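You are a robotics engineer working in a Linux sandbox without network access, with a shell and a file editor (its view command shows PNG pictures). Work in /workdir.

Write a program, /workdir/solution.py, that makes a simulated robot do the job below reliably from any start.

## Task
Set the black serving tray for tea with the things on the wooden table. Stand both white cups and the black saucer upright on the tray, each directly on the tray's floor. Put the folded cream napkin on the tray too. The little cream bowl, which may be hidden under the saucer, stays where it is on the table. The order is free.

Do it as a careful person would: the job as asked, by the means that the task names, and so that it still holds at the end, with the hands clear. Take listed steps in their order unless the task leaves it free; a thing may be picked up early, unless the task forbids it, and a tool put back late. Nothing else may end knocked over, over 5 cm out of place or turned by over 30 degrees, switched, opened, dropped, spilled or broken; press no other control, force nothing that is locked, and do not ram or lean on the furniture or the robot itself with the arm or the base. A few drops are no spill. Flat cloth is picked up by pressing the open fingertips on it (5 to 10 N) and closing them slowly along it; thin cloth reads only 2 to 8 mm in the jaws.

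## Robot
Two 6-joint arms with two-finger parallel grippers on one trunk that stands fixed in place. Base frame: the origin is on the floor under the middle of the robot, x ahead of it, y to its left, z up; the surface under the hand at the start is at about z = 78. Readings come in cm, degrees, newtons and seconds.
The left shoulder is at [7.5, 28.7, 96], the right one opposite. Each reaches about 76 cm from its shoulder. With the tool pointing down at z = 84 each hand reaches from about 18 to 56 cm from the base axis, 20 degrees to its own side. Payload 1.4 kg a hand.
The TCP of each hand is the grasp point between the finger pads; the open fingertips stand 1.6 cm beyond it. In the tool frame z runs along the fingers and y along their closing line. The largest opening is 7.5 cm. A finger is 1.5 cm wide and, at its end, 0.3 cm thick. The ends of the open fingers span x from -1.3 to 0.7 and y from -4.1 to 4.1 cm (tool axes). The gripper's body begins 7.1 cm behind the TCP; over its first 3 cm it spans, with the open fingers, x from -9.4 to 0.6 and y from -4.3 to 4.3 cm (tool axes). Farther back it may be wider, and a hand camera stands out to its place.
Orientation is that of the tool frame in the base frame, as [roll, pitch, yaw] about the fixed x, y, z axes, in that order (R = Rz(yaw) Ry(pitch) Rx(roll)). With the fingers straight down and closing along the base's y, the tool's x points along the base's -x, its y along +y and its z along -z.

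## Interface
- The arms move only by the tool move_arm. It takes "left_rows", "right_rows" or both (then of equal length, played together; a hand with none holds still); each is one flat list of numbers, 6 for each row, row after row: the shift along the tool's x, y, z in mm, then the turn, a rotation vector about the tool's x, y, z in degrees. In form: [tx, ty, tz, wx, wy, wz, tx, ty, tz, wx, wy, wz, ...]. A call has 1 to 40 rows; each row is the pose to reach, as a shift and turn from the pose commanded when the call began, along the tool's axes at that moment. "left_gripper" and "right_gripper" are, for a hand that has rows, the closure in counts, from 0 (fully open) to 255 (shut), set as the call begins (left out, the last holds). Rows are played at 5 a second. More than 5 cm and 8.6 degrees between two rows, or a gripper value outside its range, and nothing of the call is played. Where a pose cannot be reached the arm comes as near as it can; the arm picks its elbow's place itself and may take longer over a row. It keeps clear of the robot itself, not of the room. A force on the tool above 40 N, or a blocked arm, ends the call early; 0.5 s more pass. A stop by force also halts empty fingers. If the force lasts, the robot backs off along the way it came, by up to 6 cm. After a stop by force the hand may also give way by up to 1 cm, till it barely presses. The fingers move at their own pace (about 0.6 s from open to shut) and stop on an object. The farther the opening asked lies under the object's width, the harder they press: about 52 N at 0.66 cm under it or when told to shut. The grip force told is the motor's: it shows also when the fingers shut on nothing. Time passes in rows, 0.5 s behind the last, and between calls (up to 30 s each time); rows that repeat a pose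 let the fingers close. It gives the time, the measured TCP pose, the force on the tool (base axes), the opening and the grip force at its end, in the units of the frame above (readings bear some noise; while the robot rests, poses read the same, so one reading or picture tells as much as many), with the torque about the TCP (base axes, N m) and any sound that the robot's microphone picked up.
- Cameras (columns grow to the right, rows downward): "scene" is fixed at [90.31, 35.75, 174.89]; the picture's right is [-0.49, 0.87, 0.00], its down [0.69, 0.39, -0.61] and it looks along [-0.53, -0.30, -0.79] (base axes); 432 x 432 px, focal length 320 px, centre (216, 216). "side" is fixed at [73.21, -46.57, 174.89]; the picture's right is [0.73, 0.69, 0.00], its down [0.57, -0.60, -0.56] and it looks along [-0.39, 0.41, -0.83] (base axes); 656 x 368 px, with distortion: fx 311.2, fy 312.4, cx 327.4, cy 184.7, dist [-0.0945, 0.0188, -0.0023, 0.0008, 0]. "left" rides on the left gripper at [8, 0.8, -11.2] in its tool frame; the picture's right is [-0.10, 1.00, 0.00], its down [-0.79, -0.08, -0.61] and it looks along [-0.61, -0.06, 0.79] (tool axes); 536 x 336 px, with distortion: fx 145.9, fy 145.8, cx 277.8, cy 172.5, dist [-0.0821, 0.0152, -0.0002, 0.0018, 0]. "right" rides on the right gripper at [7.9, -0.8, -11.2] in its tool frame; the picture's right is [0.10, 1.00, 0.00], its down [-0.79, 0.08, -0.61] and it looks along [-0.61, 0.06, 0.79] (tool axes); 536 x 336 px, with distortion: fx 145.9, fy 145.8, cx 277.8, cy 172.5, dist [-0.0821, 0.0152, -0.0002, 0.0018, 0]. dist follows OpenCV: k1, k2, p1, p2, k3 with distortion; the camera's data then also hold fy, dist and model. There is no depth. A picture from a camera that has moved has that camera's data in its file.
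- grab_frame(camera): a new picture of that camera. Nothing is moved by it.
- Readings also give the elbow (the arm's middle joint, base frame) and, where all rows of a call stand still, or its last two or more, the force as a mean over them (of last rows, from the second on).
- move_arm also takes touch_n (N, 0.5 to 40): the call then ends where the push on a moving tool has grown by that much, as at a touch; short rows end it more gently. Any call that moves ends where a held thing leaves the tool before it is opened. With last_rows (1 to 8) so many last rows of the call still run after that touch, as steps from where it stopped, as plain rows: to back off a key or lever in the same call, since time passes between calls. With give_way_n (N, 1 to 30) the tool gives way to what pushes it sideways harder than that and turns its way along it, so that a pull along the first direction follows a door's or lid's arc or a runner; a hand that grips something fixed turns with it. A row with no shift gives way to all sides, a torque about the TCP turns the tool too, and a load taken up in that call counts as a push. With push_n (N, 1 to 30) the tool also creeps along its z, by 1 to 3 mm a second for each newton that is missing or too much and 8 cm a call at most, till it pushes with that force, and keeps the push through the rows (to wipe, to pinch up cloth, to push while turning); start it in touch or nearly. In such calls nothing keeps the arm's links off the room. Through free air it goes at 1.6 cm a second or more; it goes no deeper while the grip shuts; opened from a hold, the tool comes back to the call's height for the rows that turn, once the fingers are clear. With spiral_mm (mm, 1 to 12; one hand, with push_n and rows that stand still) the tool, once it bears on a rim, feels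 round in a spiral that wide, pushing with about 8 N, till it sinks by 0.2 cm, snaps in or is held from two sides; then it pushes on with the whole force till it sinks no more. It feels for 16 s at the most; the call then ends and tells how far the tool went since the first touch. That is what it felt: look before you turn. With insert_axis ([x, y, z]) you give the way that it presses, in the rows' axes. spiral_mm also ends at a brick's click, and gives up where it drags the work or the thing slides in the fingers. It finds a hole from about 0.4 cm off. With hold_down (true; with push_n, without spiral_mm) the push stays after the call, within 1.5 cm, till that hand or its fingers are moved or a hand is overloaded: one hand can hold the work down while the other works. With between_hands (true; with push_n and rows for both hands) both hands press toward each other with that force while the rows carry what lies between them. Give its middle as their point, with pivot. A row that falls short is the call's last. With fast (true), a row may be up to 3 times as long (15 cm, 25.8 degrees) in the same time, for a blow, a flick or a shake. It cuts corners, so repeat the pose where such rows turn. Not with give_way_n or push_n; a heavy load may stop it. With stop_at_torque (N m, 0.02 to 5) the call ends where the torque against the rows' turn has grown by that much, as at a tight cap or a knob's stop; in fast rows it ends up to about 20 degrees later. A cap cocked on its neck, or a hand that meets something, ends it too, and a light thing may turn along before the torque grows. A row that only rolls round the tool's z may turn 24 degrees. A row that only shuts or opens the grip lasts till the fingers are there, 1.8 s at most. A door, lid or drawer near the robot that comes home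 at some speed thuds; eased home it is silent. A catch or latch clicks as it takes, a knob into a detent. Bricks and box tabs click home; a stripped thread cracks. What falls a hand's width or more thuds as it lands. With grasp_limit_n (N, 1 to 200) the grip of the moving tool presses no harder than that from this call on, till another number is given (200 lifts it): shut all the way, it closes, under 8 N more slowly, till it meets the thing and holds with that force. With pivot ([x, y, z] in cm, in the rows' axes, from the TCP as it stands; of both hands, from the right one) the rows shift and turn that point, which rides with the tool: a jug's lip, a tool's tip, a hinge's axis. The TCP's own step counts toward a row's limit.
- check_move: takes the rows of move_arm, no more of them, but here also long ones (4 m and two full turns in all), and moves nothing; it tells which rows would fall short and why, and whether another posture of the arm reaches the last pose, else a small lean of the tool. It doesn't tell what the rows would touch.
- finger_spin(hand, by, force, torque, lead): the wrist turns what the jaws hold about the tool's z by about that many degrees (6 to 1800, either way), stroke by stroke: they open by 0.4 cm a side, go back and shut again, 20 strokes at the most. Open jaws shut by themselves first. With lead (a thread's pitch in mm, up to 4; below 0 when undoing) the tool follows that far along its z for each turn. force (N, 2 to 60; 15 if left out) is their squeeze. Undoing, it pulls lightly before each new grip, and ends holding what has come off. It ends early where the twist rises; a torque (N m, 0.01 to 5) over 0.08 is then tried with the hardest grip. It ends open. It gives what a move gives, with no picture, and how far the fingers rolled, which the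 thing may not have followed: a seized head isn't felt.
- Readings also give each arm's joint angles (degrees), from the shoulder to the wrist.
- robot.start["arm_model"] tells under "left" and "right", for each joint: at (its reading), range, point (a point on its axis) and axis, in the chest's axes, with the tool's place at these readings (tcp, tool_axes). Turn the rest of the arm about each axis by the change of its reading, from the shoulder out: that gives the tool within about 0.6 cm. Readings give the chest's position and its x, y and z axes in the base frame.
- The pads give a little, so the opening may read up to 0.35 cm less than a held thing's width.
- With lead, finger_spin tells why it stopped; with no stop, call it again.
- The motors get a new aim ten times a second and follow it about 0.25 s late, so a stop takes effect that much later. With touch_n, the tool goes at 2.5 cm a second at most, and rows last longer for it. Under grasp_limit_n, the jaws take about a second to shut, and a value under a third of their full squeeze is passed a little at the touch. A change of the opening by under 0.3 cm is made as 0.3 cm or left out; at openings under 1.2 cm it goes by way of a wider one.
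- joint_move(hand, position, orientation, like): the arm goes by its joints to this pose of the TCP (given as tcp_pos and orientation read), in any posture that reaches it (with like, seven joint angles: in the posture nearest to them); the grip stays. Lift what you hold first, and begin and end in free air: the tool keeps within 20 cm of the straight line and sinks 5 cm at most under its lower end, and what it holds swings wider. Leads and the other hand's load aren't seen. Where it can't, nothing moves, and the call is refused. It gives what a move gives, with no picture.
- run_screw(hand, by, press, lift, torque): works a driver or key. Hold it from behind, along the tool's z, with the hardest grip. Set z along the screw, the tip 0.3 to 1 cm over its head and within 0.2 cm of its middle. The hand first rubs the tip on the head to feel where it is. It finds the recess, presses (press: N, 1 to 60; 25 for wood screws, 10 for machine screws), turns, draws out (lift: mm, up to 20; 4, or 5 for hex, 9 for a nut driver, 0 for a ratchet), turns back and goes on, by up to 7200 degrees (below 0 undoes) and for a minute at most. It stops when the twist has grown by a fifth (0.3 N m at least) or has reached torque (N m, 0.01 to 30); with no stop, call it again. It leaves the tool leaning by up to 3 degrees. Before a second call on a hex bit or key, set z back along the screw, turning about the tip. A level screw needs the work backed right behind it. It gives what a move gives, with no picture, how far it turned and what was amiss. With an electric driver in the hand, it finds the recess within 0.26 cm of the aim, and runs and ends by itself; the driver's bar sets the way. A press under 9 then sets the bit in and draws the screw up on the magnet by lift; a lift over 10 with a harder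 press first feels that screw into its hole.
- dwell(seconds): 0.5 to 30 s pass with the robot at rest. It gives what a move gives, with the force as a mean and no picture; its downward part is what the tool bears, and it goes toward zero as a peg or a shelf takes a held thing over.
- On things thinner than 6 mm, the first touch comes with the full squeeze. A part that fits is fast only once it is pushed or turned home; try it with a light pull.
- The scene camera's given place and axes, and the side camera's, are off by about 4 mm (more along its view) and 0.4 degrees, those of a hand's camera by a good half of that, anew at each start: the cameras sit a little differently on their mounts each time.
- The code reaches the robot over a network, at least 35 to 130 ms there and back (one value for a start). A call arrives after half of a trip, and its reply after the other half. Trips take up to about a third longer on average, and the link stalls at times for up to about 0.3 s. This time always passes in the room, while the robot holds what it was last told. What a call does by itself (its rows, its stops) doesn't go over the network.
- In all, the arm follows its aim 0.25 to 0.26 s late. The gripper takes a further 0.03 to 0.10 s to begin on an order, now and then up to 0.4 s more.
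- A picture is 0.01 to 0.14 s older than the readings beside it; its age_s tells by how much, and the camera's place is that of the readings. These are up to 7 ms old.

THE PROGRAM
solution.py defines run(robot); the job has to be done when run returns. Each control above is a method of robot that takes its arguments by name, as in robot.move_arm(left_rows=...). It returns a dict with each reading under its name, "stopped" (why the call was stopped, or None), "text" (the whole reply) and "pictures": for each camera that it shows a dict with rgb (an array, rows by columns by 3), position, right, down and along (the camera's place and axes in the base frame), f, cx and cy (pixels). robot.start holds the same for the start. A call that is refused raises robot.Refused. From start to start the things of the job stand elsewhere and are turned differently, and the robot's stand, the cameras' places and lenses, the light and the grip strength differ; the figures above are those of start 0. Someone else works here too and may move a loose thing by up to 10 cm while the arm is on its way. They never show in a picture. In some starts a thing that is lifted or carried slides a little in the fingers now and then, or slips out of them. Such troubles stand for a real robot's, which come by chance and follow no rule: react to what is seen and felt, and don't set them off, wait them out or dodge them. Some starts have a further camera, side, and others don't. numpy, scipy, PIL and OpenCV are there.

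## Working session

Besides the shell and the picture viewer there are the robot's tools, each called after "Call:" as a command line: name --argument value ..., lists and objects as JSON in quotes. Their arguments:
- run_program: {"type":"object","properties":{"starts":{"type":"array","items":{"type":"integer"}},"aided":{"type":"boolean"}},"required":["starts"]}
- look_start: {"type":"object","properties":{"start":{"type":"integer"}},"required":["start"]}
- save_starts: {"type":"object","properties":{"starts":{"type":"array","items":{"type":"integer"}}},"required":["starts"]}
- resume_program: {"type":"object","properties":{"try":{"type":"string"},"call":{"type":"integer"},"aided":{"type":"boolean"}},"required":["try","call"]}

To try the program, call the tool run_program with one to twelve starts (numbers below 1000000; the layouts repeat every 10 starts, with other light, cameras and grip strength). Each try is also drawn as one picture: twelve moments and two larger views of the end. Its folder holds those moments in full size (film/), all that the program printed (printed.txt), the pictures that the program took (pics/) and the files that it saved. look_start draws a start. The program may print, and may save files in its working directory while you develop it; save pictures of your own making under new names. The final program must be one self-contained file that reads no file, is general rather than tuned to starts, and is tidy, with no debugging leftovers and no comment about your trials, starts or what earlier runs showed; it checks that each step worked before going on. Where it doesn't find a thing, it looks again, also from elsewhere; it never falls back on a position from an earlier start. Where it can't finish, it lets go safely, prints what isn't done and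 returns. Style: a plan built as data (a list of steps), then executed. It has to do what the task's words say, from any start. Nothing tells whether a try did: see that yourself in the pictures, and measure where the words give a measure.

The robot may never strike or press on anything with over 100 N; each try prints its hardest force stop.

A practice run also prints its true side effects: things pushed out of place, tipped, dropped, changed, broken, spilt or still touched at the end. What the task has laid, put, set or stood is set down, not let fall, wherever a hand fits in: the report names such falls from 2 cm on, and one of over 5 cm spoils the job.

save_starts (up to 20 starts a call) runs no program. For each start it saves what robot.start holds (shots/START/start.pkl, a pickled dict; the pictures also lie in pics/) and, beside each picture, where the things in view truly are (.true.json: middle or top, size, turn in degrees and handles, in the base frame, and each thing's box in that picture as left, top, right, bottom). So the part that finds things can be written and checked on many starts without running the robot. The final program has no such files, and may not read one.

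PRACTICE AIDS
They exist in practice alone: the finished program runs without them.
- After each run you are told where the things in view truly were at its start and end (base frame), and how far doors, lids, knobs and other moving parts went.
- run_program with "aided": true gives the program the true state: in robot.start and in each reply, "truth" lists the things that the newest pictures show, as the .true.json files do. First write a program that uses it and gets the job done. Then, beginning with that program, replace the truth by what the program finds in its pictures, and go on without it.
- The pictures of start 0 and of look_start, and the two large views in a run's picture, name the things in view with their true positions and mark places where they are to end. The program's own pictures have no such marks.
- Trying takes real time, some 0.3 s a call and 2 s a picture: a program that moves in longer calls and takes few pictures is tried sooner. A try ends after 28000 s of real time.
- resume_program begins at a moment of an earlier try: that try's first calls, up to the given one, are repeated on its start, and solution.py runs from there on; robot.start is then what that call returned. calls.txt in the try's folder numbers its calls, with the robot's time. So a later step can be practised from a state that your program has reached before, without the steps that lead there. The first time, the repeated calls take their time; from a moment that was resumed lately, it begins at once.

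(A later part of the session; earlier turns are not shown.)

```bash
cd /workdir; cat src/f_job.py src/z_debug.py
```

```text
# ---------------------------------------------------------------- the job

GRIP_FORCE = {"cup": 35, "saucer": 40}
WALL = {"cup": (0.3, 1.3), "saucer": (0.15, 1.2)}            # openings that tell of a held dish
LEAST_QUALITY = {"cup": 0.45, "saucer": 0.5}
DROOP = {"cup": 0.4, "saucer": 1.6}                          # how far a held dish may sag
LOOKOUTS = [("right", -12), ("right", 25), ("left", -25), ("left", 5)]


class Job:
    def __init__(self, robot):
        self.robot = robot
        self.arms = {hand: Arm(robot, hand) for hand in HANDS}
        self.cameras = [name for name in ("scene", "side") if name in robot.start["pictures"]]
        self.scene = Scene()
        self.doubted = None          # the last thing that a hand did not find where the fixed cameras did

    # ---- looking

    def fixed_views(self):
        in_the_way = [part for arm in self.arms.values() for part in arm.parts()]
        return [View(self.robot.grab_frame(camera=name)["pictures"][name], in_the_way) for name in self.cameras]

    def survey(self):
        """Reads the scene with the arms out of the way; looks from the hands too if something is missing."""
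        for arm in self.arms.values():
            arm.park()
        scene = read_scene(self.fixed_views(), self.scene)
        if scene.missing():
            views = []
            for hand, azimuth in LOOKOUTS:
                arm = self.arms[hand]
                arm.travel(YAW_AXIS[hand] + 36 * heading(azimuth) + 12 * UP, tool_frame(azimuth, 32))
                views.append(arm.look_level(trust=0.1)[0])
                arm.park()
            scene = read_scene(self.fixed_views() + views, self.scene)
        self.scene = scene

    def tolerance(self, thing):
        """How far a hand may see a thing from its place: farther once a second survey has borne that out."""
        confirmed = self.doubted is not None and length(self.doubted.foot - thing.foot) < 1.5
        return 6.0 if confirmed else 3.0

    def doubt(self, thing):
        self.doubted = thing
        return Trouble(f"the {thing.kind} is not where it was")

    def find_again(self, arm, dish, guess, span, freedom=1.0):
        found = fit_dish(arm.look(), guess, span, freedom)
        if (found.quality < LEAST_QUALITY[dish.kind] or found.seen < 0.35
                or length((found.thing.foot - dish.foot)[:2]) > self.tolerance(dish)):
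            raise self.doubt(dish)
        return found.thing

    def check_napkin(self, arm):
        """Looks from the hand whether the napkin still lies there.

        Returns how far from its place the hand sees it, and the hand's error in lean."""
        napkin = self.scene.napkin
        view, error = arm.look_level()
        found = fit_outline(view, fit_outline(view, napkin).thing)
        shift = found.thing.foot - napkin.foot
        if found.quality > 0.5 and length(shift) < self.tolerance(napkin):
            return shift, error
        again = best_of([sight(self.fixed_views(), napkin, self.scene.offsets[:len(self.cameras)])], 0.5)
        if again is None or length(again.thing.foot - napkin.foot) > 1.5:
            raise self.doubt(napkin)
        return np.zeros(3), error

    def follow_tray(self, views, held):
        """Looks whether the tray has been moved, and moves what is on it along in the scene."""
        scene, views = self.scene, [view.without(held) for view in views]
        guesses = [scene.tray] + candidates(views, "tray", TABLE_Z, 1)
        found = best_of([sight(views, guess, scene.offsets[:len(views)]) for guess in guesses], 0.42)
        if found is None:
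            return False
        tray = replace(found.thing, yaw=scene.tray.yaw + wrap(found.thing.yaw - scene.tray.yaw, 180))
        if length(tray.foot - scene.tray.foot) < 1.8 and abs(tray.yaw - scene.tray.yaw) < 5:
            return False
        for thing in self.on_tray():
            thing.foot = tray.to_base(scene.tray.to_own(thing.foot))
            thing.yaw += tray.yaw - scene.tray.yaw
        scene.tray = tray
        return True

    # ---- what is done

    def on_tray(self):
        scene = self.scene
        return [t for t in (scene.saucer, scene.napkin, *scene.cups) if t and scene.depth_on_tray(t.foot) > 0]

    def stands_well(self, thing):
        """Whether a thing is on the tray's floor, clear of its walls and of the other things."""
        scene = self.scene
        if thing is None or scene.depth_on_tray(thing.foot) <= 0:
            return False
        others = [t for t in self.on_tray() if t is not thing and thing.kind == "cup"]
        spots = [spot_of(scene, t) for t in others + [thing]]
        return gaps(spots, len(others)).min() > -0.9

    def saucer_done(self):
        return self.stands_well(self.scene.saucer)

    def napkin_done(self):
        return self.stands_well(self.scene.napkin)

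    def cups_done(self, count):
        return sum(self.stands_well(cup) for cup in self.scene.cups) >= count

    def layout(self, thing):
        """The place for a thing, and the places left for those that come after it."""
        scene = self.scene
        things = [t for t in (scene.saucer, scene.napkin, *scene.cups) if t and t is not thing]
        staying = [t for t in things if self.stands_well(t)]
        places, _ = arrange(scene, staying, [thing] + [t for t in things if not self.stands_well(t)])
        return places[0], places[1:]

    # ---- cups and saucer

    def set_saucer(self):
        if self.scene.saucer is None:
            raise NoWay("the saucer is not to be seen")
        self.set_dish([self.scene.saucer])

    def set_cup(self):
        waiting = [cup for cup in self.scene.cups if not self.stands_well(cup)]
        self.set_dish(sorted(waiting, key=lambda cup: self.scene.depth_on_tray(cup.foot) < 0))

    def set_dish(self, dishes):
        """Brings the first of these dishes that can be brought."""
        obstacle = NoWay("a cup is not to be seen")
        for dish in dishes:
            place, to_come = self.layout(dish)
            try:
                plan = plan_transfer(self.scene, dish, place.foot, to_come, picks(self.scene, dish))
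            except NoWay as trouble:
                obstacle = trouble
                continue
            arm = self.arms[plan.hand]
            grasp = self.pick_dish(arm, dish, plan.grasp, plan.pick_head)
            return self.bring_dish(arm, dish, replace(plan, grasp=grasp), place.foot)
        raise obstacle

    def pick_dish(self, arm, dish, grasp, head):
        """Takes a dish where the hand's own camera sees it; returns the grasp as it came out."""
        opening = pick_opening(dish)
        tcp, frame = grasp.pose(dish.foot, head, dish.lean)
        arm.travel(overhead(arm.hand, tcp + grasp.way_out(head), frame, tcp[2] + 8), frame, opening)
        found = self.find_again(arm, dish, dish, self.tolerance(dish) + 0.5)
        for _ in range(4):
            before, frame = grasp.pose(found.foot, head, found.lean)
            arm.move(before + grasp.way_out(head, found.lean), frame)
            if dish.kind == "cup":
                found = self.find_again(arm, dish, replace(found, lean=dish.lean), 1.4)
            else:                    # from so low, the saucer's height and lean can't be told
                found = self.find_again(arm, dish, found, 1.4, freedom=0.2)
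            tcp, frame = grasp.pose(found.foot, head, found.lean)
            if length(tcp - before) < (0.9 if dish.kind == "cup" else 1.6):
                break
        else:
            raise Trouble(f"the {dish.kind} does not keep still")
        tcp = before + (0.6 if dish.kind == "cup" else 0.3) * (tcp - before)
        if dish.kind == "cup":       # the two cups differ in size, which one camera takes for height
            tcp[2] -= (found.foot[2] - dish.foot[2]) / 2
        tcp[2] += 0.4 * lies_low(dish)
        arm.move(tcp, frame, step=0.8, within=0.6)
        arm.grip(0, rows=8, force=GRIP_FORCE[dish.kind])
        try:
            self.check_hold(arm, dish.kind)
        except Trouble:
            arm.grip(opening, rows=6)
            arm.move(arm.tcp + grasp.way_out(head, found.lean), step=0.7)
            raise
        dish.foot = np.r_[found.foot[:2], dish.foot[2]]
        spin = turn("z", head)
        offset = np.r_[grasp.offset[:2], arm.tcp[2] - dish.foot[2]]
        return replace(grasp, frame=spin.T @ frame, offset=offset)

    def bring_dish(self, arm, dish, plan, foot):
        grasp, origin = plan.grasp, dish.foot
        tcp, frame = grasp.pose(origin, plan.pick_head)
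        load = SHAPES[dish.kind] + origin
        if dish.kind == "cup":
            load = np.r_[load, dish.to_base(HANDLE - 0.5 * UP)]
        load, tcp = (load - DROOP[dish.kind] * UP - tcp) @ frame, arm.tcp
        for _ in range(3):
            goal = grasp.pose(foot, plan.place_head)
            path = carry_path(arm.hand, (tcp, frame), goal, load, self.scene.solids(dish))
            arm.move(*path[0], step=0.8, within=0.6)
            self.check_hold(arm, dish.kind)
            arm.follow(path[1:] + path[-1:])
            self.check_hold(arm, dish.kind)
            tcp, frame = path[-1]
            views = self.fixed_views()
            if foot is origin or not self.follow_tray(views, arm.tcp + load @ arm.frame.T):
                break
            try:
                place, to_come = self.layout(dish)
                held = [(arm.hand, grasp, np.where(HEADS == plan.pick_head, 0, NO_WAY))]
                foot, plan = place.foot, plan_transfer(self.scene, dish, place.foot, to_come, held)
            except NoWay:
                foot, plan = origin, replace(plan, place_head=plan.pick_head)
        held = arm.tcp - grasp.pose(0, plan.place_head)[0]
        error = 0 if foot is origin else held_error(views, self.scene.offsets, dish.kind, held)
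        self.release_dish(arm, grasp, foot - error, plan.place_head)
        dish.foot = foot

    @staticmethod
    def check_hold(arm, kind):
        least, most = WALL[kind]
        if not least < arm.reading("width") < most:
            raise Trouble(f"the {kind} is not in the fingers")

    @staticmethod
    def release_dish(arm, grasp, foot, head):
        tcp, frame = grasp.pose(foot, head)
        slant = frame[:, 2] * (1, 1, 0)                  # a slanted hand creeps forward as it presses
        arm.move(tcp + 2.0 * UP - 1.1 * length(slant) * slant, frame, step=0.8, within=0.45)
        arm.touch_down()
        arm.grip(RELEASE_OPENING[grasp.kind], rows=6)
        arm.move(arm.tcp + grasp.way_out(head), frame, step=0.7)

    # ---- the napkin

    def slide_napkin(self, shift):
        hand, tip, frame = plan_slide(self.scene, self.scene.napkin, shift)
        arm = self.arms[hand]
        tcp = tip - frame @ FINGERTIPS
        arm.travel(overhead(hand, tcp, frame, tcp[2] + 8), frame, opening=0)
        arm.move(tcp + self.check_napkin(arm)[0] + 1.5 * UP, frame, step=1.0)
        arm.touch_down()
        arm.move(arm.tcp + shift, step=0.5)
        arm.move(overhead(hand, arm.tcp, frame, arm.tcp[2] + 4), frame, step=0.7)

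    def set_napkin(self):
        scene, napkin = self.scene, self.scene.napkin
        if napkin is None:
            raise NoWay("the napkin is not to be seen")
        if scene.depth_on_tray(napkin.foot) > 0:
            self.slide_napkin(self.layout(napkin)[0].foot - napkin.foot)
            return
        arm = self.arms[napkin_hand(scene)]
        shift = plan_drag(scene, arm.hand)
        if shift.any():
            self.slide_napkin(shift)
            return
        place = self.layout(napkin)[0]
        self.pinch_napkin(arm)
        self.lay_napkin(arm, place)

    def pinch_napkin(self, arm):
        _, tips, frames = pinch_merit(self.scene, arm.hand, self.scene.napkin, np.zeros((1, 3)))
        wanted = frame = frames[0]
        tcp = pinching(tips[0], wanted)
        arm.travel(overhead(arm.hand, tcp, frame, tcp[2] + 8), frame, opening=7.5)
        shift, error = self.check_napkin(arm)
        tcp, errors = tcp + shift, [error]
        for height in (2.5, 0):
            known = [error for error in errors if error is not None]
            frame = known[-1].T @ wanted if known else wanted
            arm.move(tcp + height * UP, frame, step=0.8)
            if height:
                errors.append(arm.look_level()[1])
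        arm.press_until(7.0, tries=7)
        for opening in (6.0, 4.5, 3.0, 1.5):
            arm.grip(opening, rows=2)
            arm.press_until(5.0, tries=2)
        arm.grip(0, rows=6)
        arm.press(-6)
        if arm.reading("width") < 0.15:
            raise Trouble("the fingers caught no cloth")
        tail = heading(np.degrees(np.arctan2(wanted[1, 1], wanted[0, 1])))
        arm.move(overhead(arm.hand, tcp + 3 * tail, wanted, tcp[2] + 7, 12), wanted, step=0.7)
        arm.move(overhead(arm.hand, tcp + 8 * tail, wanted, TABLE_Z + NAPKIN_HANG + 4.5, 12), wanted, step=1.0)
        if arm.reading("width") < 0.1:
            raise Trouble("the napkin slipped out")

    def lay_napkin(self, arm, place):
        for _ in range(3):
            way = heading(place.yaw)
            wanted = tool_frame(place.yaw + 90, lay_merit(self.scene, arm.hand, place.foot[None], place.yaw)[1][0])
            tcp = pinching(place.foot + (NAPKIN[0] - PINCH_FROM_END - 1.0) * way, wanted)
            arm.swing(overhead(arm.hand, tcp - 14.5 * way, wanted, TABLE_Z + NAPKIN_HANG + 4.5, 0), wanted)
            if not self.follow_tray(self.fixed_views(), arm.tcp + lathe([(6, 0), (6, -NAPKIN_HANG)], 8)):
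                break
            place = self.layout(self.scene.napkin)[0]
        error = arm.look_level()[1]
        frame = wanted if error is None else error.T @ wanted
        poses, last = [], (arm.tcp, arm.frame)
        for back, height in ((14, 14), (9, 8.5), (4, 4), (0, 1.4), (0, 0.5)):
            poses += steps_between(last, (tcp - back * way + height * UP, frame), 0.9)
            last = poses[-1]
        arm.follow(poses + [last] * 2)
        for opening in (1.5, 3.0, 4.5, 6.0, 7.5):        # opening under pressure smooths the pinch out
            arm.press_until(3.0, tries=2)
            arm.grip(opening, rows=3)
        arm.press(-4)
        arm.move(overhead(arm.hand, arm.tcp, frame, arm.tcp[2] + 5), frame, step=0.7)
        self.scene.napkin = place

    def let_go(self):
        """Sets down whatever a hand still holds, and opens it."""
        for arm in self.arms.values():
            if arm.reading("finger_force") > 3:
                with suppress(Trouble, self.robot.Refused):
                    if arm.reading("width") > 0.1:
                        arm.touch_down(rows=30)
                with suppress(Trouble, self.robot.Refused):
                    arm.grip(2.4)


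@dataclass
class Step:
    words: str
    act: object
    done: object
    tries: int


PLAN = [
    Step("stand the saucer on the tray", Job.set_saucer, Job.saucer_done, tries=5),
    Step("lay the napkin on the tray", Job.set_napkin, Job.napkin_done, tries=10),
    Step("stand the first cup on the tray", Job.set_cup, lambda job: job.cups_done(1), tries=5),
    Step("stand the second cup on the tray", Job.set_cup, lambda job: job.cups_done(2), tries=5),
]


def run(robot):
    job = Job(robot)
    tries_left = {step.words: step.tries for step in PLAN}
    put_off = dict.fromkeys(tries_left, 0)
    undone = PLAN
    for _ in range(sum(tries_left.values()) + 1):
        step = None
        try:
            job.survey()
            undone = [step for step in PLAN if not (job.scene.tray and step.done(job))]
            step = min((s for s in undone if tries_left[s.words]), key=lambda s: put_off[s.words], default=None)
            if step is None:
                break
            tries_left[step.words] -= 1
            if job.scene.tray is None:
                raise NoWay("the tray is not to be seen")
            step.act(job)
        except (Trouble, robot.Refused) as trouble:
            print(f"Trying to {step.words if step else 'look at the table'}: {trouble}.")
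            if isinstance(trouble, NoWay):
                put_off[step.words] += 1
            job.let_go()
    for step in undone:
        print(f"Not done: {step.words}.")
    if not undone:
        print("The tray is set.")


# ======== development hooks
import pickle as _pk, inspect as _in, time as _tm
np.set_printoptions(precision=1, suppress=True, linewidth=170)
import builtins as _bi
_DBG = open('dbg.txt', 'w')
def print(*a, **k):
    _bi.print(*a, **k, file=_DBG, flush=True)
    if isinstance(a[0], str) and a[0].startswith(('Trying', 'Not done', 'The tray')): _bi.print(_S['n'], *a)
_LOG = []; _S = {'n': 0, 'truth': {}}
def _who():
    return '<'.join([f.function for f in _in.stack()[2:9] if f.function not in ('send', 'follow', '_run', 'run', 'w', '<listcomp>') and not f.function.startswith('_')][:2])
def _true(name):
    t = _S['truth'].get(name)
    if not t or 'centre' not in t: return None
    if name == 'napkin': return np.r_[np.mean(t['corners'], 0)[:2], t['top_z'], t['lies_open'] * 100]
    p = np.array(t['centre'], float)
    if 'cup' in name: p = p - 1.35 * heading(t['yaw'])
    if t['tilt'] == 0: p[2] = t['foot_top_z'][0]
    else: p[2] -= t['size'][2] / 2
    return np.r_[p, t['yaw'], t['tilt']]
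class _Spy:
    def __init__(s, robot): s.r = robot; s.start = robot.start; s.Refused = robot.Refused; s.note(robot.start, True)
    def note(s, r, quiet=False):
        old = {n: _true(n) for n in ('saucer', 'large cup', 'small cup', 'napkin', 'serving tray', 'tasting bowl')}
        for t in r.get('truth') or []: _S['truth'][t['name']] = t
        out = ''
        for n in ('saucer', 'large cup', 'small cup', 'napkin', 'serving tray', 'tasting bowl'):
            a, b = old.get(n), _true(n)
            if b is not None and a is not None and (np.abs(a - b)[:3].max() > 0.25 or abs(a[-1] - b[-1]) > 1.5): out += f' [{n} {b}]'
        return out
    def move_arm(s, **k):
        r = s.r.move_arm(**k); _S['n'] += 1; h = 'left' if 'left_rows' in k else 'right'
        extra = [l[:110] for l in r['text'].split('\n') if 'reach' in l or 'sound' in l or 'stop' in l]
        print(_S['n'], h[0], _who(), 't%.0f' % r['time'], np.array(r[h + '_tcp_pos']), 'el%.0f' % r[h + '_joint angles'][3], 'Fz', r[h + '_force'][2], 'w', r[h + '_width'], s.note(r), *extra)
        _LOG.append(('move', _S['n'], {k: v for k, v in r.items() if k != 'text'})); return r
    def grab_frame(s, **k):
        r = s.r.grab_frame(**k); _S['n'] += 1; o = s.note(r)
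        if o: print(_S['n'], 'pic', o)
        _LOG.append(('pic', _S['n'], k['camera'], r['pictures'][k['camera']], dict(_S['truth']), _who())); return r
    def __getattr__(s, n): return getattr(s.r, n)
def _err(th):
    names = {'cup': ['large cup', 'small cup'], 'tray': ['serving tray'], 'bowl': ['tasting bowl']}.get(th.kind, [th.kind])
    ts = [t for t in map(_true, names) if t is not None]
    if not ts: return ''
    t = min(ts, key=lambda t: length(t[:2] - th.foot[:2]))
    return 'e%s' % (th.foot - t[:3])[:2 if th.kind == 'napkin' else 3] + (' y%.0f' % wrap(th.yaw - t[3], 360 if th.kind == 'cup' else 180) if th.kind in ('cup', 'tray') else '')
def _wrap(name, after):
    f = globals()[name]
    def w(*a, **k):
        r = f(*a, **k); after(r, *a); return r
    globals()[name] = w
_wrap('read_scene', lambda r, *a: print(_S['n'], 'SCENE', *['%s%s %s' % (t.kind, t.foot, _err(t)) + (' h%s y%.0f' % (t.half, t.yaw) if t.kind == 'napkin' else '') for t in (r.tray, r.saucer, r.napkin, r.bowl, *r.cups) if t], sep=' | '))
def _fd(r, v, g, span, *a):
    print('   ', _S['n'], 'DISH', r.thing.foot, _err(r.thing), Rotation.from_matrix(r.thing.lean).as_rotvec(degrees=True)[:2], 'q%.2f s%.2f' % (r.quality, r.seen)); _LOG.append(('dish', _S['n'], g.kind, g.foot.copy(), r.thing.foot.copy()))
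_wrap('fit_dish', _fd)
_wrap('plumb_error', lambda r, *a: print('   ', _S['n'], 'PLUMB', None if r is None else Rotation.from_matrix(r).as_rotvec(degrees=True)[:2]))
_wrap('arrange', lambda r, *a: print('    ARRANGE', *['%s%s' % (t.kind, t.foot[:2]) + ('y%.0f' % t.yaw if t.kind == 'napkin' else '') for t in r[0]], 'gap %.1f' % r[1]))
_wrap('plan_transfer', lambda r, *a: print('    TRANSFER', r.hand, 'tilt %.0f' % np.degrees(np.arccos(-r.grasp.frame[2, 2])), r.grasp.offset, r.pick_head, r.place_head))
_wrap('plan_drag', lambda r, *a: print('    DRAG', r))
_wrap('carry_path', lambda r, *a: print('    CARRY top %.1f' % (max(p[0][2] for p in r) - a[2][0][2])))
_wrap('held_error', lambda r, v, o, k, f: print('    HELD', r, 'true', _err(Thing(k, f))))
_cn = Job.check_napkin
def _check(s, arm):
    r = _cn(s, arm); print('    NAPKIN shift', r[0], _err(replace(s.scene.napkin, foot=s.scene.napkin.foot + r[0]))); return r
Job.check_napkin = _check
_rd = Job.release_dish
def _release(arm, grasp, foot, head):
    _LOG.append(('hover', _S['n'], grasp.kind, foot.copy(), head, grasp.offset.copy())); print('    PLACE', foot); _rd(arm, grasp, foot, head)
Job.release_dish = staticmethod(_release)
_run = run
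def run(robot):
    try: _run(_Spy(robot))
    finally: _pk.dump(_LOG, open('log.pkl', 'wb'))
```

```bash
cd /workdir; cat src/b_kin.py src/d_plan.py src/e_arm.py
```

```text
# ---------------------------------------------------------------- the arms' build

YAW_AXIS = {"left": np.array([6.0, 30.0, 96.0]), "right": np.array([6.0, -30.0, 96.0])}
SHOULDER_OUT, UPPER_ARM, FOREARM, FOREARM_BEND = 2.0, 26.4, 25.224, 13.76
WRIST_LINK = 7.4
TCP_FROM_WRIST = np.array([4.4, 0.0, 16.65])


def joints_for(hand, tcp, frame):
    """Inverse kinematics: azimuth, shoulder, elbow, wrist pitch, wrist side, roll."""
    x, z = frame[..., 0], frame[..., 2]
    wrist = tcp - frame @ TCP_FROM_WRIST - YAW_AXIS[hand]
    azimuth = np.degrees(np.arctan2(wrist[..., 1], wrist[..., 0]))
    outward, across = heading(azimuth), heading(azimuth + 90)
    side = np.arcsin(np.clip((z * across).sum(-1), -1, 1))
    pitch = np.arctan2(-z[..., 2], (z * outward).sum(-1))
    x0 = -np.sin(pitch)[..., None] * outward - np.cos(pitch)[..., None] * UP
    roll = np.arctan2((x * np.cross(z, x0)).sum(-1), (x * x0).sum(-1))
    out = length(wrist[..., :2]) - WRIST_LINK * np.cos(pitch) - SHOULDER_OUT
    high = wrist[..., 2] + WRIST_LINK * np.sin(pitch)
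    bend = np.arccos(np.clip((out ** 2 + high ** 2 - UPPER_ARM ** 2 - FOREARM ** 2)
                             / (2 * UPPER_ARM * FOREARM), -1, 1))
    shoulder = np.arctan2(out, high) - np.arctan2(FOREARM * np.sin(bend), UPPER_ARM + FOREARM * np.cos(bend))
    shoulder, elbow, pitch, side, roll = np.degrees(np.broadcast_arrays(shoulder, bend, pitch, side, roll))
    elbow = elbow + FOREARM_BEND
    return np.stack([azimuth, shoulder, elbow, pitch - shoulder - elbow + 90, side, roll], -1)


def skeleton(hand, joints):
    """Forward kinematics: the shoulder, elbow, two wrist points and TCP, and the tool's frame."""
    azimuth, shoulder, elbow, wrist, side, roll = joints

    def dipped(angle):
        return np.cos(np.radians(angle)) * heading(azimuth) - np.sin(np.radians(angle)) * UP

    pitch = shoulder + elbow + wrist - 90
    side, roll = np.radians([side, roll])
    z = np.cos(side) * dipped(pitch) + np.sin(side) * heading(azimuth + 90)
    x = np.cos(roll) * dipped(pitch + 90) + np.sin(roll) * np.cross(z, dipped(pitch + 90))
    frame = np.column_stack([x, np.cross(z, x), z])
    links = [YAW_AXIS[hand] + SHOULDER_OUT * heading(azimuth), UPPER_ARM * dipped(shoulder - 90),
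             FOREARM * dipped(shoulder + elbow - 90 - FOREARM_BEND), WRIST_LINK * dipped(pitch),
             frame @ TCP_FROM_WRIST]
    return np.cumsum(links, 0), frame


def slack(hand, tcp, frame):
    """Degrees left before a joint ends, or the arm is too stretched or too folded to be trusted."""
    _, _, elbow, wrist, side, roll = np.moveaxis(joints_for(hand, tcp, frame), -1, 0)
    return np.min(np.broadcast_arrays(elbow - 36, 150 - elbow, 84 - abs(wrist), 75 - abs(side), 112 - abs(roll),
                                      4 * (length((tcp - YAW_AXIS[hand])[..., :2]) - 19)), axis=0)


def overhead(hand, tcp, frame, z, wanted=6):
    """The TCP raised to z, and drawn toward the shoulder as far as the arm needs."""
    inward = YAW_AXIS[hand] - tcp
    inward = np.r_[inward[:2] / length(inward[:2]), 0]
    places = np.r_[tcp[:2], max(z, tcp[2])] + np.arange(20)[:, None] * inward
    return places[np.minimum(slack(hand, places, frame), wanted).argmax()]


def gripper_parts(opening):
    """The gripper as convex clouds in the tool's frame: two fingers, body, housing, camera."""
    finger = np.array([(x, opening / 2 + y, 1.6 - back) for back in np.linspace(0, 7.5, 5)
                       for x in (0.7, -1.3 - 0.35 * back) for y in (0, 0.3 + 0.32 * back)])
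    body = grid([0.6, -2.7, -6.0, -9.4], [-4.3, 0, 4.3], [-7.1, -10.1])
    housing = lathe([(4.3, -13.0), (4.3, -18.0)], 8) + (-4.4, 0, 0)
    camera = grid([6.8, 10.2], [-2.2, 2.2], [-10.6, -13.8])
    return [finger, finger * (1, -1, 1), body, housing, camera]


def arm_parts(hand, tcp, frame, opening):
    """A whole arm as convex clouds in the base frame."""
    bones = skeleton(hand, joints_for(hand, tcp, frame))[0]
    ball = lathe([(4.2, -4.2), (6.0, 0.0), (4.2, 4.2)], 8)
    bones[4] = tcp + frame @ (-4.4, 0, -14)
    return ([np.r_[a + ball, b + ball] for a, b in zip(bones, bones[1:])]
            + [tcp + part @ frame.T for part in gripper_parts(opening)])


# ---------------------------------------------------------------- planning

HANDS = ("right", "left")
HEADS = np.arange(0.0, 360.0, 12.0)
FINGERTIPS = np.array([-0.3, 0.0, 1.6])              # between the tips, in the tool's frame
PINCHED = np.array([0.2, 0.0, 1.0])                  # the middle of a pinched fold
PICK_OPENING = {"cup": 4.4, "saucer": 3.5}
RELEASE_OPENING = {"cup": 2.4, "saucer": 1.6}
PINCH_FROM_END = 4.8                 # the napkin is pinched this far from its end
NAPKIN_HANG = 15.0
NO_WAY = -99.0                       # the merit of what can't be done


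def clearance(points, things):
    """The least distance from each set of points (..., n, 3) to these things."""
    least = np.full(points.shape[:-2], 9.0)
    for thing in things:
        own = thing.to_own(points)
        if thing.kind == "tray":
            aside = np.maximum(box_depth(own, TRAY_FLOOR + 0.3), -box_depth(own, TRAY_OUTER))
            above = own[..., 2] - TRAY_HEIGHT
        else:
            aside = length(own[..., :2]) - RADIUS[thing.kind]
            above = own[..., 2] - HEIGHT[thing.kind]
            if thing.kind == "cup":
                aside = np.minimum(aside, length(own[..., :2] - (6.0, 0)) - 1.4)
        gap = np.where((aside > 0) & (above > 0), np.hypot(aside, above), np.maximum(aside, above))
        least = np.minimum(least, gap.min(-1))
    return least


def merit(hand, tcp, frame, opening, things, shifts=(), enough=15.0):
    """How good poses are: room around the gripper plus slack in the joints, also after the shifts."""
    tcp, frame = np.broadcast_arrays(tcp[..., None], frame)
    tcp = tcp[..., 0]
    ease = np.min([slack(hand, tcp + shift, frame) for shift in (0, *shifts)], axis=0)
    result = np.full(ease.shape, NO_WAY)
    can = ease >= 0
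    if can.any():
        points = np.concatenate(gripper_parts(opening))
        points = points[(points @ frame[can][:, 2].T + tcp[can][:, 2]).min(1) < TABLE_Z + 10]
        room = clearance(tcp[can][:, None] + points @ frame[can].transpose(0, 2, 1), things) if len(points) else 9
        result[can] = np.where(room > 0.2, np.minimum(room, 2.5) + 1.5 * np.minimum(ease[can] / enough, 1), NO_WAY)
    return result


@dataclass
class Grasp:
    """A way to hold a dish by its wall, given for head 0; other heads turn it about the dish's axis."""
    kind: str
    frame: np.ndarray
    offset: np.ndarray               # from the dish's foot to the TCP
    back: np.ndarray                 # from there to where the fingers are clear of it
    cost: float = 0.0

    def pose(self, foot, head, lean=UPRIGHT):
        spin = lean @ turn("z", head)
        return foot + spin @ self.offset, spin @ self.frame

    def way_out(self, head, lean=UPRIGHT):
        return lean @ turn("z", head) @ self.back

    def merit(self, hand, feet, things, opening, lean=UPRIGHT):
        """For each foot (first axis) and each of HEADS."""
        tcp, frame = self.pose(feet[:, None], HEADS, lean)
        return merit(hand, tcp, frame, opening, things, [4.5 * UP, self.way_out(HEADS, lean)])


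def cup_grasp(side, tilt):
    frame = turn("x", -5.0 * side) @ tool_frame(0, tilt)         # the wall flares by about 5 degrees
    offset = np.array([0, side * (RADIUS["cup"] - 0.35), HEIGHT["cup"] - 1.5]) + 0.3 * frame[:, 0]
    return Grasp("cup", frame, offset, 5.0 * UP, (max(tilt - 20, 0) / 25) ** 2)


def saucer_grasp(roll):
    frame = tool_frame(0, 57, roll)
    return Grasp("saucer", frame, np.array([-6.8, 0, 1.75]), -4.5 * frame[:, 2])


GRASPS = {"cup": [cup_grasp(side, tilt) for side in (1, -1) for tilt in (8, 20, 30, 40, 48)],
          "saucer": [saucer_grasp(roll) for roll in (90, -90)]}


def lies_low(dish):
    """Whether it is the saucer with little room for a finger beneath it."""
    return dish.kind == "saucer" and dish.foot[2] < TABLE_Z + 1.5


def pick_opening(dish):
    return 2.2 if lies_low(dish) else PICK_OPENING[dish.kind]


def picks(scene, dish):
    """Each (hand, grasp, merit for each of HEADS) with which a dish can be picked up."""
    under = [scene.bowl] if dish.kind == "saucer" and not lies_low(dish) else []
    found = []
    for hand in HANDS:
        for grasp in GRASPS[dish.kind]:
            value = grasp.merit(hand, dish.foot[None], scene.solids(dish, *under), pick_opening(dish), dish.lean)[0]
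            if dish.kind == "cup":
                from_handle = np.abs(wrap(HEADS + 90 * np.sign(grasp.offset[1]) - dish.yaw))
                value = np.where(from_handle >= 60, value - np.maximum(100 - from_handle, 0) / 50, NO_WAY)
            if value.max() > NO_WAY / 2:
                found.append((hand, grasp, value - grasp.cost))
    return found


def pinching(point, frames):
    """The TCP whose fingertips are as low as this point of the cloth, with the pinch right over it."""
    return point - frames @ PINCHED * (1, 1, 0) - frames @ FINGERTIPS * UP


def lay_merit(scene, hand, middles, way):
    """For laying the napkin about these middles, pinched end leading along way: the merits and tilts."""
    tilts = np.array([15.0, 25.0, 35.0])
    frames = tool_frame(np.full(3, way + 90), tilts)
    tcp = pinching(middles[:, None] + (NAPKIN[0] - PINCH_FROM_END) * heading(way), frames)
    value = merit(hand, tcp, frames, 7.5, scene.solids(), [NAPKIN_HANG * (UP - heading(way))]) - np.abs(tilts - 30) / 40
    return value.max(1), tilts[value.argmax(1)]


def napkin_hand(scene):
    return "right" if scene.napkin.foot[1] < 10 or scene.depth_on_tray(scene.napkin.foot) > 0 else "left"


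def gaps(spots, fixed):
    """The free space between things on the tray, and to its walls, for a batch of layouts.

    A spot is (kind, places, half sizes along the tray's axes); gaps among the first so many are left out."""
    to_wall = {"saucer": 6.6, "cup": 3.4, "napkin": -0.6}
    between = {("cup", "cup"): 9.6, ("cup", "saucer"): 11.7, ("cup", "napkin"): 3.1, ("napkin", "saucer"): 7.2}
    found = []
    for i, (kind, places, half) in enumerate(spots):
        if i >= fixed:
            found += list((TRAY_FLOOR - half - np.abs(places) - to_wall[kind]).T)
            for other, there, other_half in spots[:i]:
                found.append(-box_depth(places - there, half + other_half) - between[tuple(sorted((kind, other)))])
    return np.array(found)


def spot_of(scene, thing):
    half = np.zeros(2)
    if thing.kind == "napkin":
        half = np.abs(turn("z", thing.yaw - scene.tray.yaw)[:2, :2]) @ thing.half
        half = np.maximum(half - 0.3 * (half - np.sort(thing.half)[::1 if half[0] < half[1] else -1]), 0)
    return thing.kind, scene.tray.to_own(thing.foot)[None, :2], half


def arrange(scene, staying, moving):
    """Places on the tray for the moving things that leave most room and that the arms can serve.

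    Returns them as things, in the same order, and the least gap."""
    cell = 1.6
    axes = [np.arange(-n, n + 1) * cell for n in (9, 7)]
    feet = scene.tray.to_base(grid(*axes, [FLOOR_Z - TABLE_Z]))
    choices = []                     # for each moving thing: its possible (yaw, half sizes, map of merits)
    for thing in moving:
        if thing.kind != "napkin":
            maps = [value.max() + grasp.merit(hand, feet, scene.solids(*moving), RELEASE_OPENING[thing.kind]).max(1)
                    for hand, grasp, value in picks(scene, thing)]
            way = 0.003 * length(feet - thing.foot) ** 2 * (thing.kind == "cup")
            choices.append([(0.0, np.zeros(2), np.max(maps or [np.zeros(len(feet))], 0) - way + np.min(way))])
        elif scene.depth_on_tray(thing.foot) > 0:
            choices.append([(thing.yaw, spot_of(scene, thing)[2], np.zeros(len(feet)))])
        else:
            ways = scene.tray.yaw + np.arange(4) * 90
            choices.append([(way, NAPKIN[::(-1) ** k], lay_merit(scene, napkin_hand(scene), feet, way)[0])
                            for k, way in enumerate(ways)])
    fixed = [spot_of(scene, thing) for thing in staying]
    rng = np.random.default_rng(0)
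    results = []
    for choice in product(*choices):
        maps = [np.maximum(value, -8).reshape(len(axes[0]), -1) for _, _, value in choice]

        def spots(x):
            return fixed + [(thing.kind, x[:, 2 * i:2 * i + 2], choice[i][1]) for i, thing in enumerate(moving)]

        def score(x):
            ease = sum(map_coordinates(value, (x[:, 2 * i:2 * i + 2] / cell + (9, 7)).T, order=1, mode="nearest")
                       for i, value in enumerate(maps))
            return 0.2 * ease - 0.6 * logsumexp(-gaps(spots(x), len(fixed)) / 0.6, axis=0)

        room = np.concatenate([TRAY_FLOOR - np.maximum(half, RADIUS.get(thing.kind, 0))
                               for thing, (_, half, _) in zip(moving, choice)])
        seeds = rng.uniform(-room, room, (12000, len(room)))
        for seed in seeds[np.argsort(-score(seeds))[:6]]:
            x, value = climb(score, seed, np.full(len(seed), 1.2), rounds=14)
            results.append((value, x, choice, gaps(spots(x[None]), len(fixed)).min()))
    _, x, choice, least = max(results, key=lambda result: result[0])
    return [replace(thing, foot=scene.tray.to_base(np.r_[x[2 * i:2 * i + 2], FLOOR_Z - TABLE_Z]), yaw=choice[i][0])
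            for i, thing in enumerate(moving)], least


@dataclass
class Transfer:
    hand: str
    grasp: Grasp
    pick_head: float
    place_head: float


def plan_transfer(scene, dish, foot, to_come, options):
    """The best of the pick options for standing a dish on foot; to_come are things yet to be set."""
    best, best_value = None, NO_WAY / 2
    for hand, grasp, pick in options:
        place = grasp.merit(hand, foot[None], scene.solids(dish), RELEASE_OPENING[dish.kind])[0]
        spin = HEADS[None] - HEADS[:, None]
        value = pick[:, None] + place[None] - np.abs(wrap(spin)) / 200
        if dish.kind == "cup":
            handle = foot + 6.2 * heading(dish.yaw + spin) + 3.4 * UP
            room = clearance(handle[..., None, :], [t for t in scene.solids(dish) + to_come if t.kind == "cup"]) - 1.3
            value = np.where(room > 0.3, value + np.minimum(room, 3) / 2, NO_WAY)
            value += 0.4 * np.minimum(scene.depth_on_tray(handle), 1.5)
        if value.max() > best_value:
            i, j = np.unravel_index(value.argmax(), value.shape)
            best, best_value = Transfer(hand, grasp, HEADS[i], HEADS[j]), value.max()
    if best is None:
        raise NoWay(f"no way to bring the {dish.kind} to its place")
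    return best


def bearing(hand, point):
    out = point - YAW_AXIS[hand]
    return np.degrees(np.arctan2(out[1], out[0]))


def carry_path(hand, start, goal, load, things):
    """Level poses that swing a load (points in the tool's frame) about the shoulder, as low as is safe."""
    (tcp0, frame0), (tcp1, frame1) = start, goal
    joints0, joints1 = joints_for(hand, tcp0, frame0), joints_for(hand, tcp1, frame1)
    change = frame1 @ frame0.T
    likely = (joints1 - joints0) @ (1, 0, 0, 0, 0, -1)
    spin = likely + wrap(np.degrees(np.arctan2(change[1, 0], change[0, 0])) - likely)
    count = int(max(length(tcp1 - tcp0) / 1.8, abs(spin) / 4.5)) + 2
    axis = YAW_AXIS[hand] * (1, 1, 0)
    radii = np.linspace(length((tcp0 - axis)[:2]), length((tcp1 - axis)[:2]), count)
    path = axis + radii[:, None] * heading(np.linspace(bearing(hand, tcp0), bearing(hand, tcp1), count))
    frames = turn("z", np.linspace(0, spin, count)) @ frame0
    heights = tcp1[2] + np.arange(3.5, 14, 0.5)
    points = np.concatenate(gripper_parts(1.0) + [load]) @ frames.transpose(0, 2, 1) + path[:, None]
    free = np.array([clearance(points + z * UP, things) >= 2.0 for z in heights])
    free[-1] = True
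    needed = heights[free.argmax(0)]
    apart = np.abs(np.arange(count)[:, None] - np.arange(count))
    path[:, 2] = (needed - 0.6 * np.maximum(apart - 1, 0)).max(1)
    return [(overhead(hand, p, frame, p[2], 0), frame) for p, frame in zip(path, frames)]


def pinch_merit(scene, hand, napkin, shifts):
    """For pinching the napkin near its right end after these shifts: merits, tips and frames."""
    head = bearing(hand, napkin.foot) + wrap(napkin.yaw + 90 - bearing(hand, napkin.foot), 180)
    frames = tool_frame(np.full(3, head), np.array([24.0, 30.0, 35.0]))
    tips = napkin.foot + shifts + max(napkin.half[0] - PINCH_FROM_END, 0) * heading(head - 90) + 0.4 * UP
    value = merit(hand, pinching(tips[:, None], frames), frames, 7.5, scene.solids(), enough=22) + (0, 0.2, 0.3)
    return value.max(1), tips, frames[value.argmax(1)]


def plan_drag(scene, hand):
    """The shift of the napkin over the table that makes it easiest to pinch; often none is needed."""
    napkin = scene.napkin
    shifts = grid(np.arange(-20, 21, 2), np.arange(-20, 21, 2), [0])
    edge = napkin.to_base(grid(np.linspace(-1, 1, 9), np.linspace(-1, 1, 5), [0]) * np.r_[napkin.half, 0])
    room = np.array([clearance(edge + share * shifts[:, None], scene.solids()) for share in (0, 0.25, 0.5, 0.75, 1)])
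    value = pinch_merit(scene, hand, napkin, shifts)[0]
    value = np.where(shifts.any(1), value - 0.05 * np.maximum(length(shifts), 6), value + 9 * (value > 3.1))
    value[room.min(0) < min(1.5, room[0, 0])] = NO_WAY
    if value.max() < NO_WAY / 2:
        raise NoWay("the napkin can't be brought within reach")
    return shifts[value.argmax()]


def plan_slide(scene, napkin, shift):
    """Hand, tip and frame for sliding the napkin by shift under the shut fingertips."""
    best, best_value = None, NO_WAY / 2
    for hand in HANDS:
        azimuth = bearing(hand, napkin.foot)
        options = grid(azimuth + np.arange(-45, 46, 15), [10, 25, 40, 48, 55], [90, -90], [1.5, 3.5])
        frames = tool_frame(*options[:, :3].T)
        tips = napkin.foot + options[:, 3:] * shift / length(shift) + 0.4 * UP
        value = np.min([merit(hand, tips + share * shift - frames @ FINGERTIPS, frames, 0, scene.solids(), [3 * UP])
                        for share in (0, 0.5, 1)], axis=0)
        value -= options[:, 3] / 10 + np.abs(options[:, 0] - azimuth) / 100 + (options[:, 1] / 60) ** 2
        if value.max() > best_value:
            best, best_value = (hand, tips[value.argmax()], frames[value.argmax()]), value.max()
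    if best is None:
        raise NoWay("the napkin is out of reach")
    return best


# ---------------------------------------------------------------- moving

JOINT_LAG = np.array([0.2, 0.65, 0.5, 0.25, 0.2, 0.2])       # degrees by which friction holds a joint back
JOINT_STIFFNESS = np.array([80, 80, 80, 10, 10, 10.0])       # N m per radian
TRAVEL_Z = 92.0


def steps_between(start, goal, step):
    """Poses along the straight line from start to goal, the goal included."""
    (tcp0, frame0), (tcp1, frame1) = start, goal
    spin = Rotation.from_matrix(frame0.T @ frame1).as_rotvec()
    count = int(max(length(tcp1 - tcp0) / step, np.degrees(length(spin)) / 4.5)) + 1
    return [(tcp0 + share * (tcp1 - tcp0), frame0 @ Rotation.from_rotvec(share * spin).as_matrix())
            for share in np.arange(1, count + 1) / count]


class Arm:
    """One arm, moved with an allowance for the friction in its joints."""

    def __init__(self, robot, hand):
        self.robot, self.hand, self.reply = robot, hand, robot.start
        self.drag = np.zeros(6)      # the way each joint went last, -1..1

    def reading(self, name):
        return np.array(self.reply[f"{self.hand}_{name}"])

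    @property
    def tcp(self):
        return self.reading("tcp_pos")

    @property
    def frame(self):
        return Rotation.from_euler("xyz", self.reading("orientation"), degrees=True).as_matrix()

    @property
    def joints(self):
        return joints_for(self.hand, self.tcp, self.frame)

    def parts(self):
        return arm_parts(self.hand, self.tcp, self.frame, self.reading("width"))

    def send(self, rows, opening=None, **options):
        options[f"{self.hand}_rows"] = [float(v) for v in np.ravel(rows)]
        if opening is not None:
            options[f"{self.hand}_gripper"] = int(round(255 * (1 - opening / 7.5)))
        self.reply = self.robot.move_arm(**options)
        if self.reply["stopped"]:
            raise Trouble(f"the {self.hand} arm stopped: {self.reply['stopped']}")

    def rows(self, commanded, aims):
        """The rows that lead from the commanded joint angles through the aims."""
        bones0, frame0 = skeleton(self.hand, commanded)
        return [np.r_[10 * (bones[-1] - bones0[-1]) @ frame0, Rotation.from_matrix(frame0.T @ frame).as_rotvec(degrees=True)]
                for bones, frame in (skeleton(self.hand, aim) for aim in aims)]

    def follow(self, poses, opening=None):
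        for first in range(0, len(poses), 40):
            joints, aims = self.joints, []
            commanded = joints + JOINT_LAG * self.drag
            for pose in poses[first:first + 40]:
                joints, before = joints_for(self.hand, *pose), joints
                self.drag = np.clip(self.drag + (joints - before) / 0.5, -1, 1)
                aims.append(joints + JOINT_LAG * self.drag)
            self.send(self.rows(commanded, aims), opening)
        if length(self.tcp - poses[-1][0]) > 4:
            raise Trouble(f"the {self.hand} arm fell short")

    def move(self, tcp, frame=None, step=2.0, opening=None, within=None):
        """Goes in a straight line; with within, once more if it ends farther off than that."""
        goal = (tcp, self.frame if frame is None else frame)
        self.follow(steps_between((self.tcp, self.frame), goal, step) + [goal], opening)
        if within and length(self.tcp - tcp) > within:
            self.follow([goal] * 2)

    def rise(self, z, step=2.0):
        if self.tcp[2] < z - 1:
            self.move(overhead(self.hand, self.tcp, self.frame, z), step=step)

    def swing(self, tcp, frame, opening=None):
        """Goes by the joints, never dipping below the line between the two heights."""
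        start, goal = self.joints, joints_for(self.hand, tcp, frame)
        poses, last = [], (self.tcp, self.frame)
        for share in np.linspace(0, 1, int(np.abs(goal - start).max() / 3.5) + 2)[1:]:
            bones, turned = skeleton(self.hand, start + share * (goal - start))
            place = overhead(self.hand, bones[-1], turned, self.tcp[2] + share * (tcp[2] - self.tcp[2]), 0)
            poses += steps_between(last, (place, turned), 3.0)
            last = poses[-1]
        self.follow(poses, opening)

    def travel(self, tcp, frame, opening=None):
        """Goes to a pose by way of a height that clears everything on the table."""
        self.rise(TRAVEL_Z)
        self.swing(overhead(self.hand, tcp, frame, TRAVEL_Z), frame, opening)
        if length(self.tcp - tcp) > 1:
            self.move(tcp, frame)

    def park(self):
        azimuth = 50 if self.hand == "left" else -50
        tcp = YAW_AXIS[self.hand] + 21 * heading(azimuth) + 2 * UP
        if length(self.tcp - tcp) > 3:
            self.travel(tcp, tool_frame(azimuth, 8))

    def grip(self, opening, rows=4, force=200):
        self.send(np.zeros((rows, 6)), opening, grasp_limit_n=force)

    def touch_down(self, rows=12):
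        """Sinks straight down until the hand, or what it holds, bears on something."""
        self.send(np.zeros((rows, 6)), push_n=3, insert_axis=[float(v) for v in -UP @ self.frame])

    def press(self, force):
        """Presses down by so much more, without the soft arm sliding the tips sideways."""
        joints = self.joints
        lever = [(skeleton(self.hand, joints + d)[0][-1, 2] - self.tcp[2]) / np.radians(0.1) / 100 for d in 0.1 * np.eye(6)]
        change = np.degrees(-force * np.array(lever) / JOINT_STIFFNESS)
        self.send(self.rows(joints, [joints + min(k / 3, 1) * change for k in range(1, 7)]))

    def press_until(self, force, tries):
        for _ in range(tries):
            if self.reading("force")[2] >= force:
                break
            self.press(2.5)

    def look(self, trust=1.0):
        picture = self.robot.grab_frame(camera=self.hand)["pictures"][self.hand]
        return View(picture, self.parts()[-5:-1], trust)

    def look_level(self, trust=1.0):
        """A view whose camera is set right by the plumb line, and the turn that this took."""
        view = self.look(trust)
        error = plumb_error(view)
        if error is not None:
            view.axes, view.place = error @ view.axes, self.tcp + error @ (view.place - self.tcp)
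        return view, error
```

```bash
cd /workdir; cat dev/hs.py dev/t26.py dev/t15.py dev/t8.py dev/mk.sh; ls runs | tail -30
```

```text
exec(open('/workdir/dev/ld.py').read())
def true_of(truth,name):
    t=truth.get(name)
    if not t or 'centre' not in t: return None
    if name=='napkin': return np.r_[np.mean(t['corners'],0)[:2],78],0,0
    p=np.array(t['centre'],float)
    if 'cup' in name: p=p-1.35*heading(t['yaw'])
    if t['tilt']==0: p[2]=t['foot_top_z'][0]
    else: p[2]-=t['size'][2]/2
    return p,t['yaw'],t['tilt']
def cases(runs,kind):
    out=[]
    for r in runs:
        L=pickle.load(open(f'{r}/log.pkl','rb')); pic=None; mv={}
        for e in L:
            if e[0]=='move': mv=e[2]
            if e[0]=='pic': pic=e
            if e[0]=='dish' and e[2]==kind:
                h=pic[2]
                tcp,fr=pose_of(mv,h)
                names=['saucer'] if kind=='saucer' else ['large cup','small cup']
                ts=[t for t in (true_of(pic[4],n) for n in names) if t]
                t=min(ts,key=lambda t:length(t[0]-e[3]))
                out.append(dict(run=r.split('/')[-1],n=e[1],pic=pic[3],hand=h,tcp=tcp,frame=fr,width=mv[h+'_width'],guess=e[3],found=e[4],true=t[0],yaw=t[1],tilt=t[2],truth=pic[4]))
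    return out
def view_of(c): return View(c['pic'],arm_parts(c['hand'],c['tcp'],c['frame'],c['width'])[-5:-1])
def draw(v,things,scale=2,gamma=0.6,text=''):
    im=(255*(v.rgb/255.)**gamma).astype(np.uint8)
    im=cv2.resize(im,None,fx=scale,fy=scale,interpolation=cv2.INTER_CUBIC)
    for cloud,col in things:
        p=(v.project(v.silhouette(cloud,60)[0])+.5)*scale-.5
        for q in p: cv2.circle(im,(int(round(q[0])),int(round(q[1]))),1,col,-1)
    cv2.putText(im,text,(5,20),0,.6,(255,255,0),2)
    return im
def save(ims,n,f):
    while len(ims)%n: ims.append(ims[0]*0)
    cv2.imwrite(f,np.vstack([np.hstack(ims[i:i+n]) for i in range(0,len(ims),n)])[...,::-1])
exec(open('/workdir/dev/hs.py').read())
ims=[]
for r,kind,n in(('020_start23','cup',2),('020_start24','saucer',4)):
  for c in cases(['/workdir/runs/'+r],kind)[:n]:
    v=view_of(c)
    im=draw(v,[(SHAPES[kind]+c['found'],(255,0,0)),(SHAPES[kind]+c['true'],(0,255,0))],scale=3,text=f"{r} {c['n']}")
    m=(v.project(c['true']+2*UP)*3).astype(int)+300
    ims.append(np.pad(im,((300,300),(300,300),(0,0)))[m[1]-260:m[1]+260,m[0]-260:m[0]+260])
save(ims,3,'/workdir/pics/m1.png')
exec(open('/workdir/dev/hs.py').read())
runs=sorted(glob.glob('/workdir/runs/01[678]_*'))
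hi=None
for c in cases(runs,'saucer'):
    if c['tilt']: continue
    v=view_of(c); 
    first=c['tcp'][2]>88
    if first:
        hi=fit_dish(v,Thing('saucer',c['guess'].copy()),3.5); continue
    hd=c['frame'][:,2]*(1,1,0); hd/=length(hd); off=-6.8*hd+1.75*UP
    line=f"{c['run']} {c['n']} q{hi.quality:.2f}"
    for fr in (1,0.3,0.15):
        s=fit_dish(v,hi.thing,1.4,fr)
        e=s.thing.foot+s.thing.lean@off-hi.thing.foot-hi.thing.lean@off
        line+=' | %s q%.2f'%(np.r_[e@hd,e@np.cross(UP,hd),e[2]],s.quality)
    print(line)
exec(open('/workdir/dev/hs.py').read())
cs=cases(sorted(glob.glob('/workdir/runs/01[67]_*')),'cup')
ims=[]
for c in cs:
    v=view_of(c); t=time.time()
    f=fit_dish(v,Thing('cup',c['true']+(0.5,-0.5,0)),3.5); th=f.thing
    pe=plumb_error(v)
    rim=th.foot+th.lean@(6.6*UP)-6.6*UP
    print(c['run'],c['n'],c['hand'],'z%.0f'%c['tcp'][2],'old',c['found']-c['true'],'rim err',rim-c['true'],'lean',Rotation.from_matrix(th.lean).as_rotvec(degrees=True)[:2],'plumb',None if pe is None else -Rotation.from_matrix(pe).as_rotvec(degrees=True)[:2],'q%.2f'%f.quality)
    im=draw(v,[(SHAPES['cup']@th.lean.T+th.foot,(255,0,0)),(lathe([(4.62,6.6)])@th.lean.T+th.foot,(0,0,255))],scale=2,gamma=1)
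    m=(v.project(th.foot+5*UP)*2).astype(int)
    im=np.pad(im,((150,150),(150,150),(0,0)))
    ims.append(im[m[1]:m[1]+300,m[0]:m[0]+300])
save(ims,6,'/workdir/pics/m1.png')
#!/bin/bash
# mk.sh [clean]
cd /workdir/src
if [ "$1" = clean ]; then cat [a-y]_*.py > ../solution.py; else cat [a-z]_*.py > ../solution.py; fi
python3 -c "import ast;ast.parse(open('/workdir/solution.py').read())"; python3 -m pyflakes ../solution.py 2>/dev/null; wc -l ../solution.py
015_start2
016_start2
017_start0
017_start1
017_start3
017_start4
017_start5
018_start0
018_start14
018_start5
018_start6
018_start7
018_start8
018_start9
019_start10
019_start11
019_start12
019_start13
019_start8
019_start9
020_start20
020_start21
020_start22
020_start23
020_start24
020_start25
020_start26
020_start27
020_start28
020_start29
```

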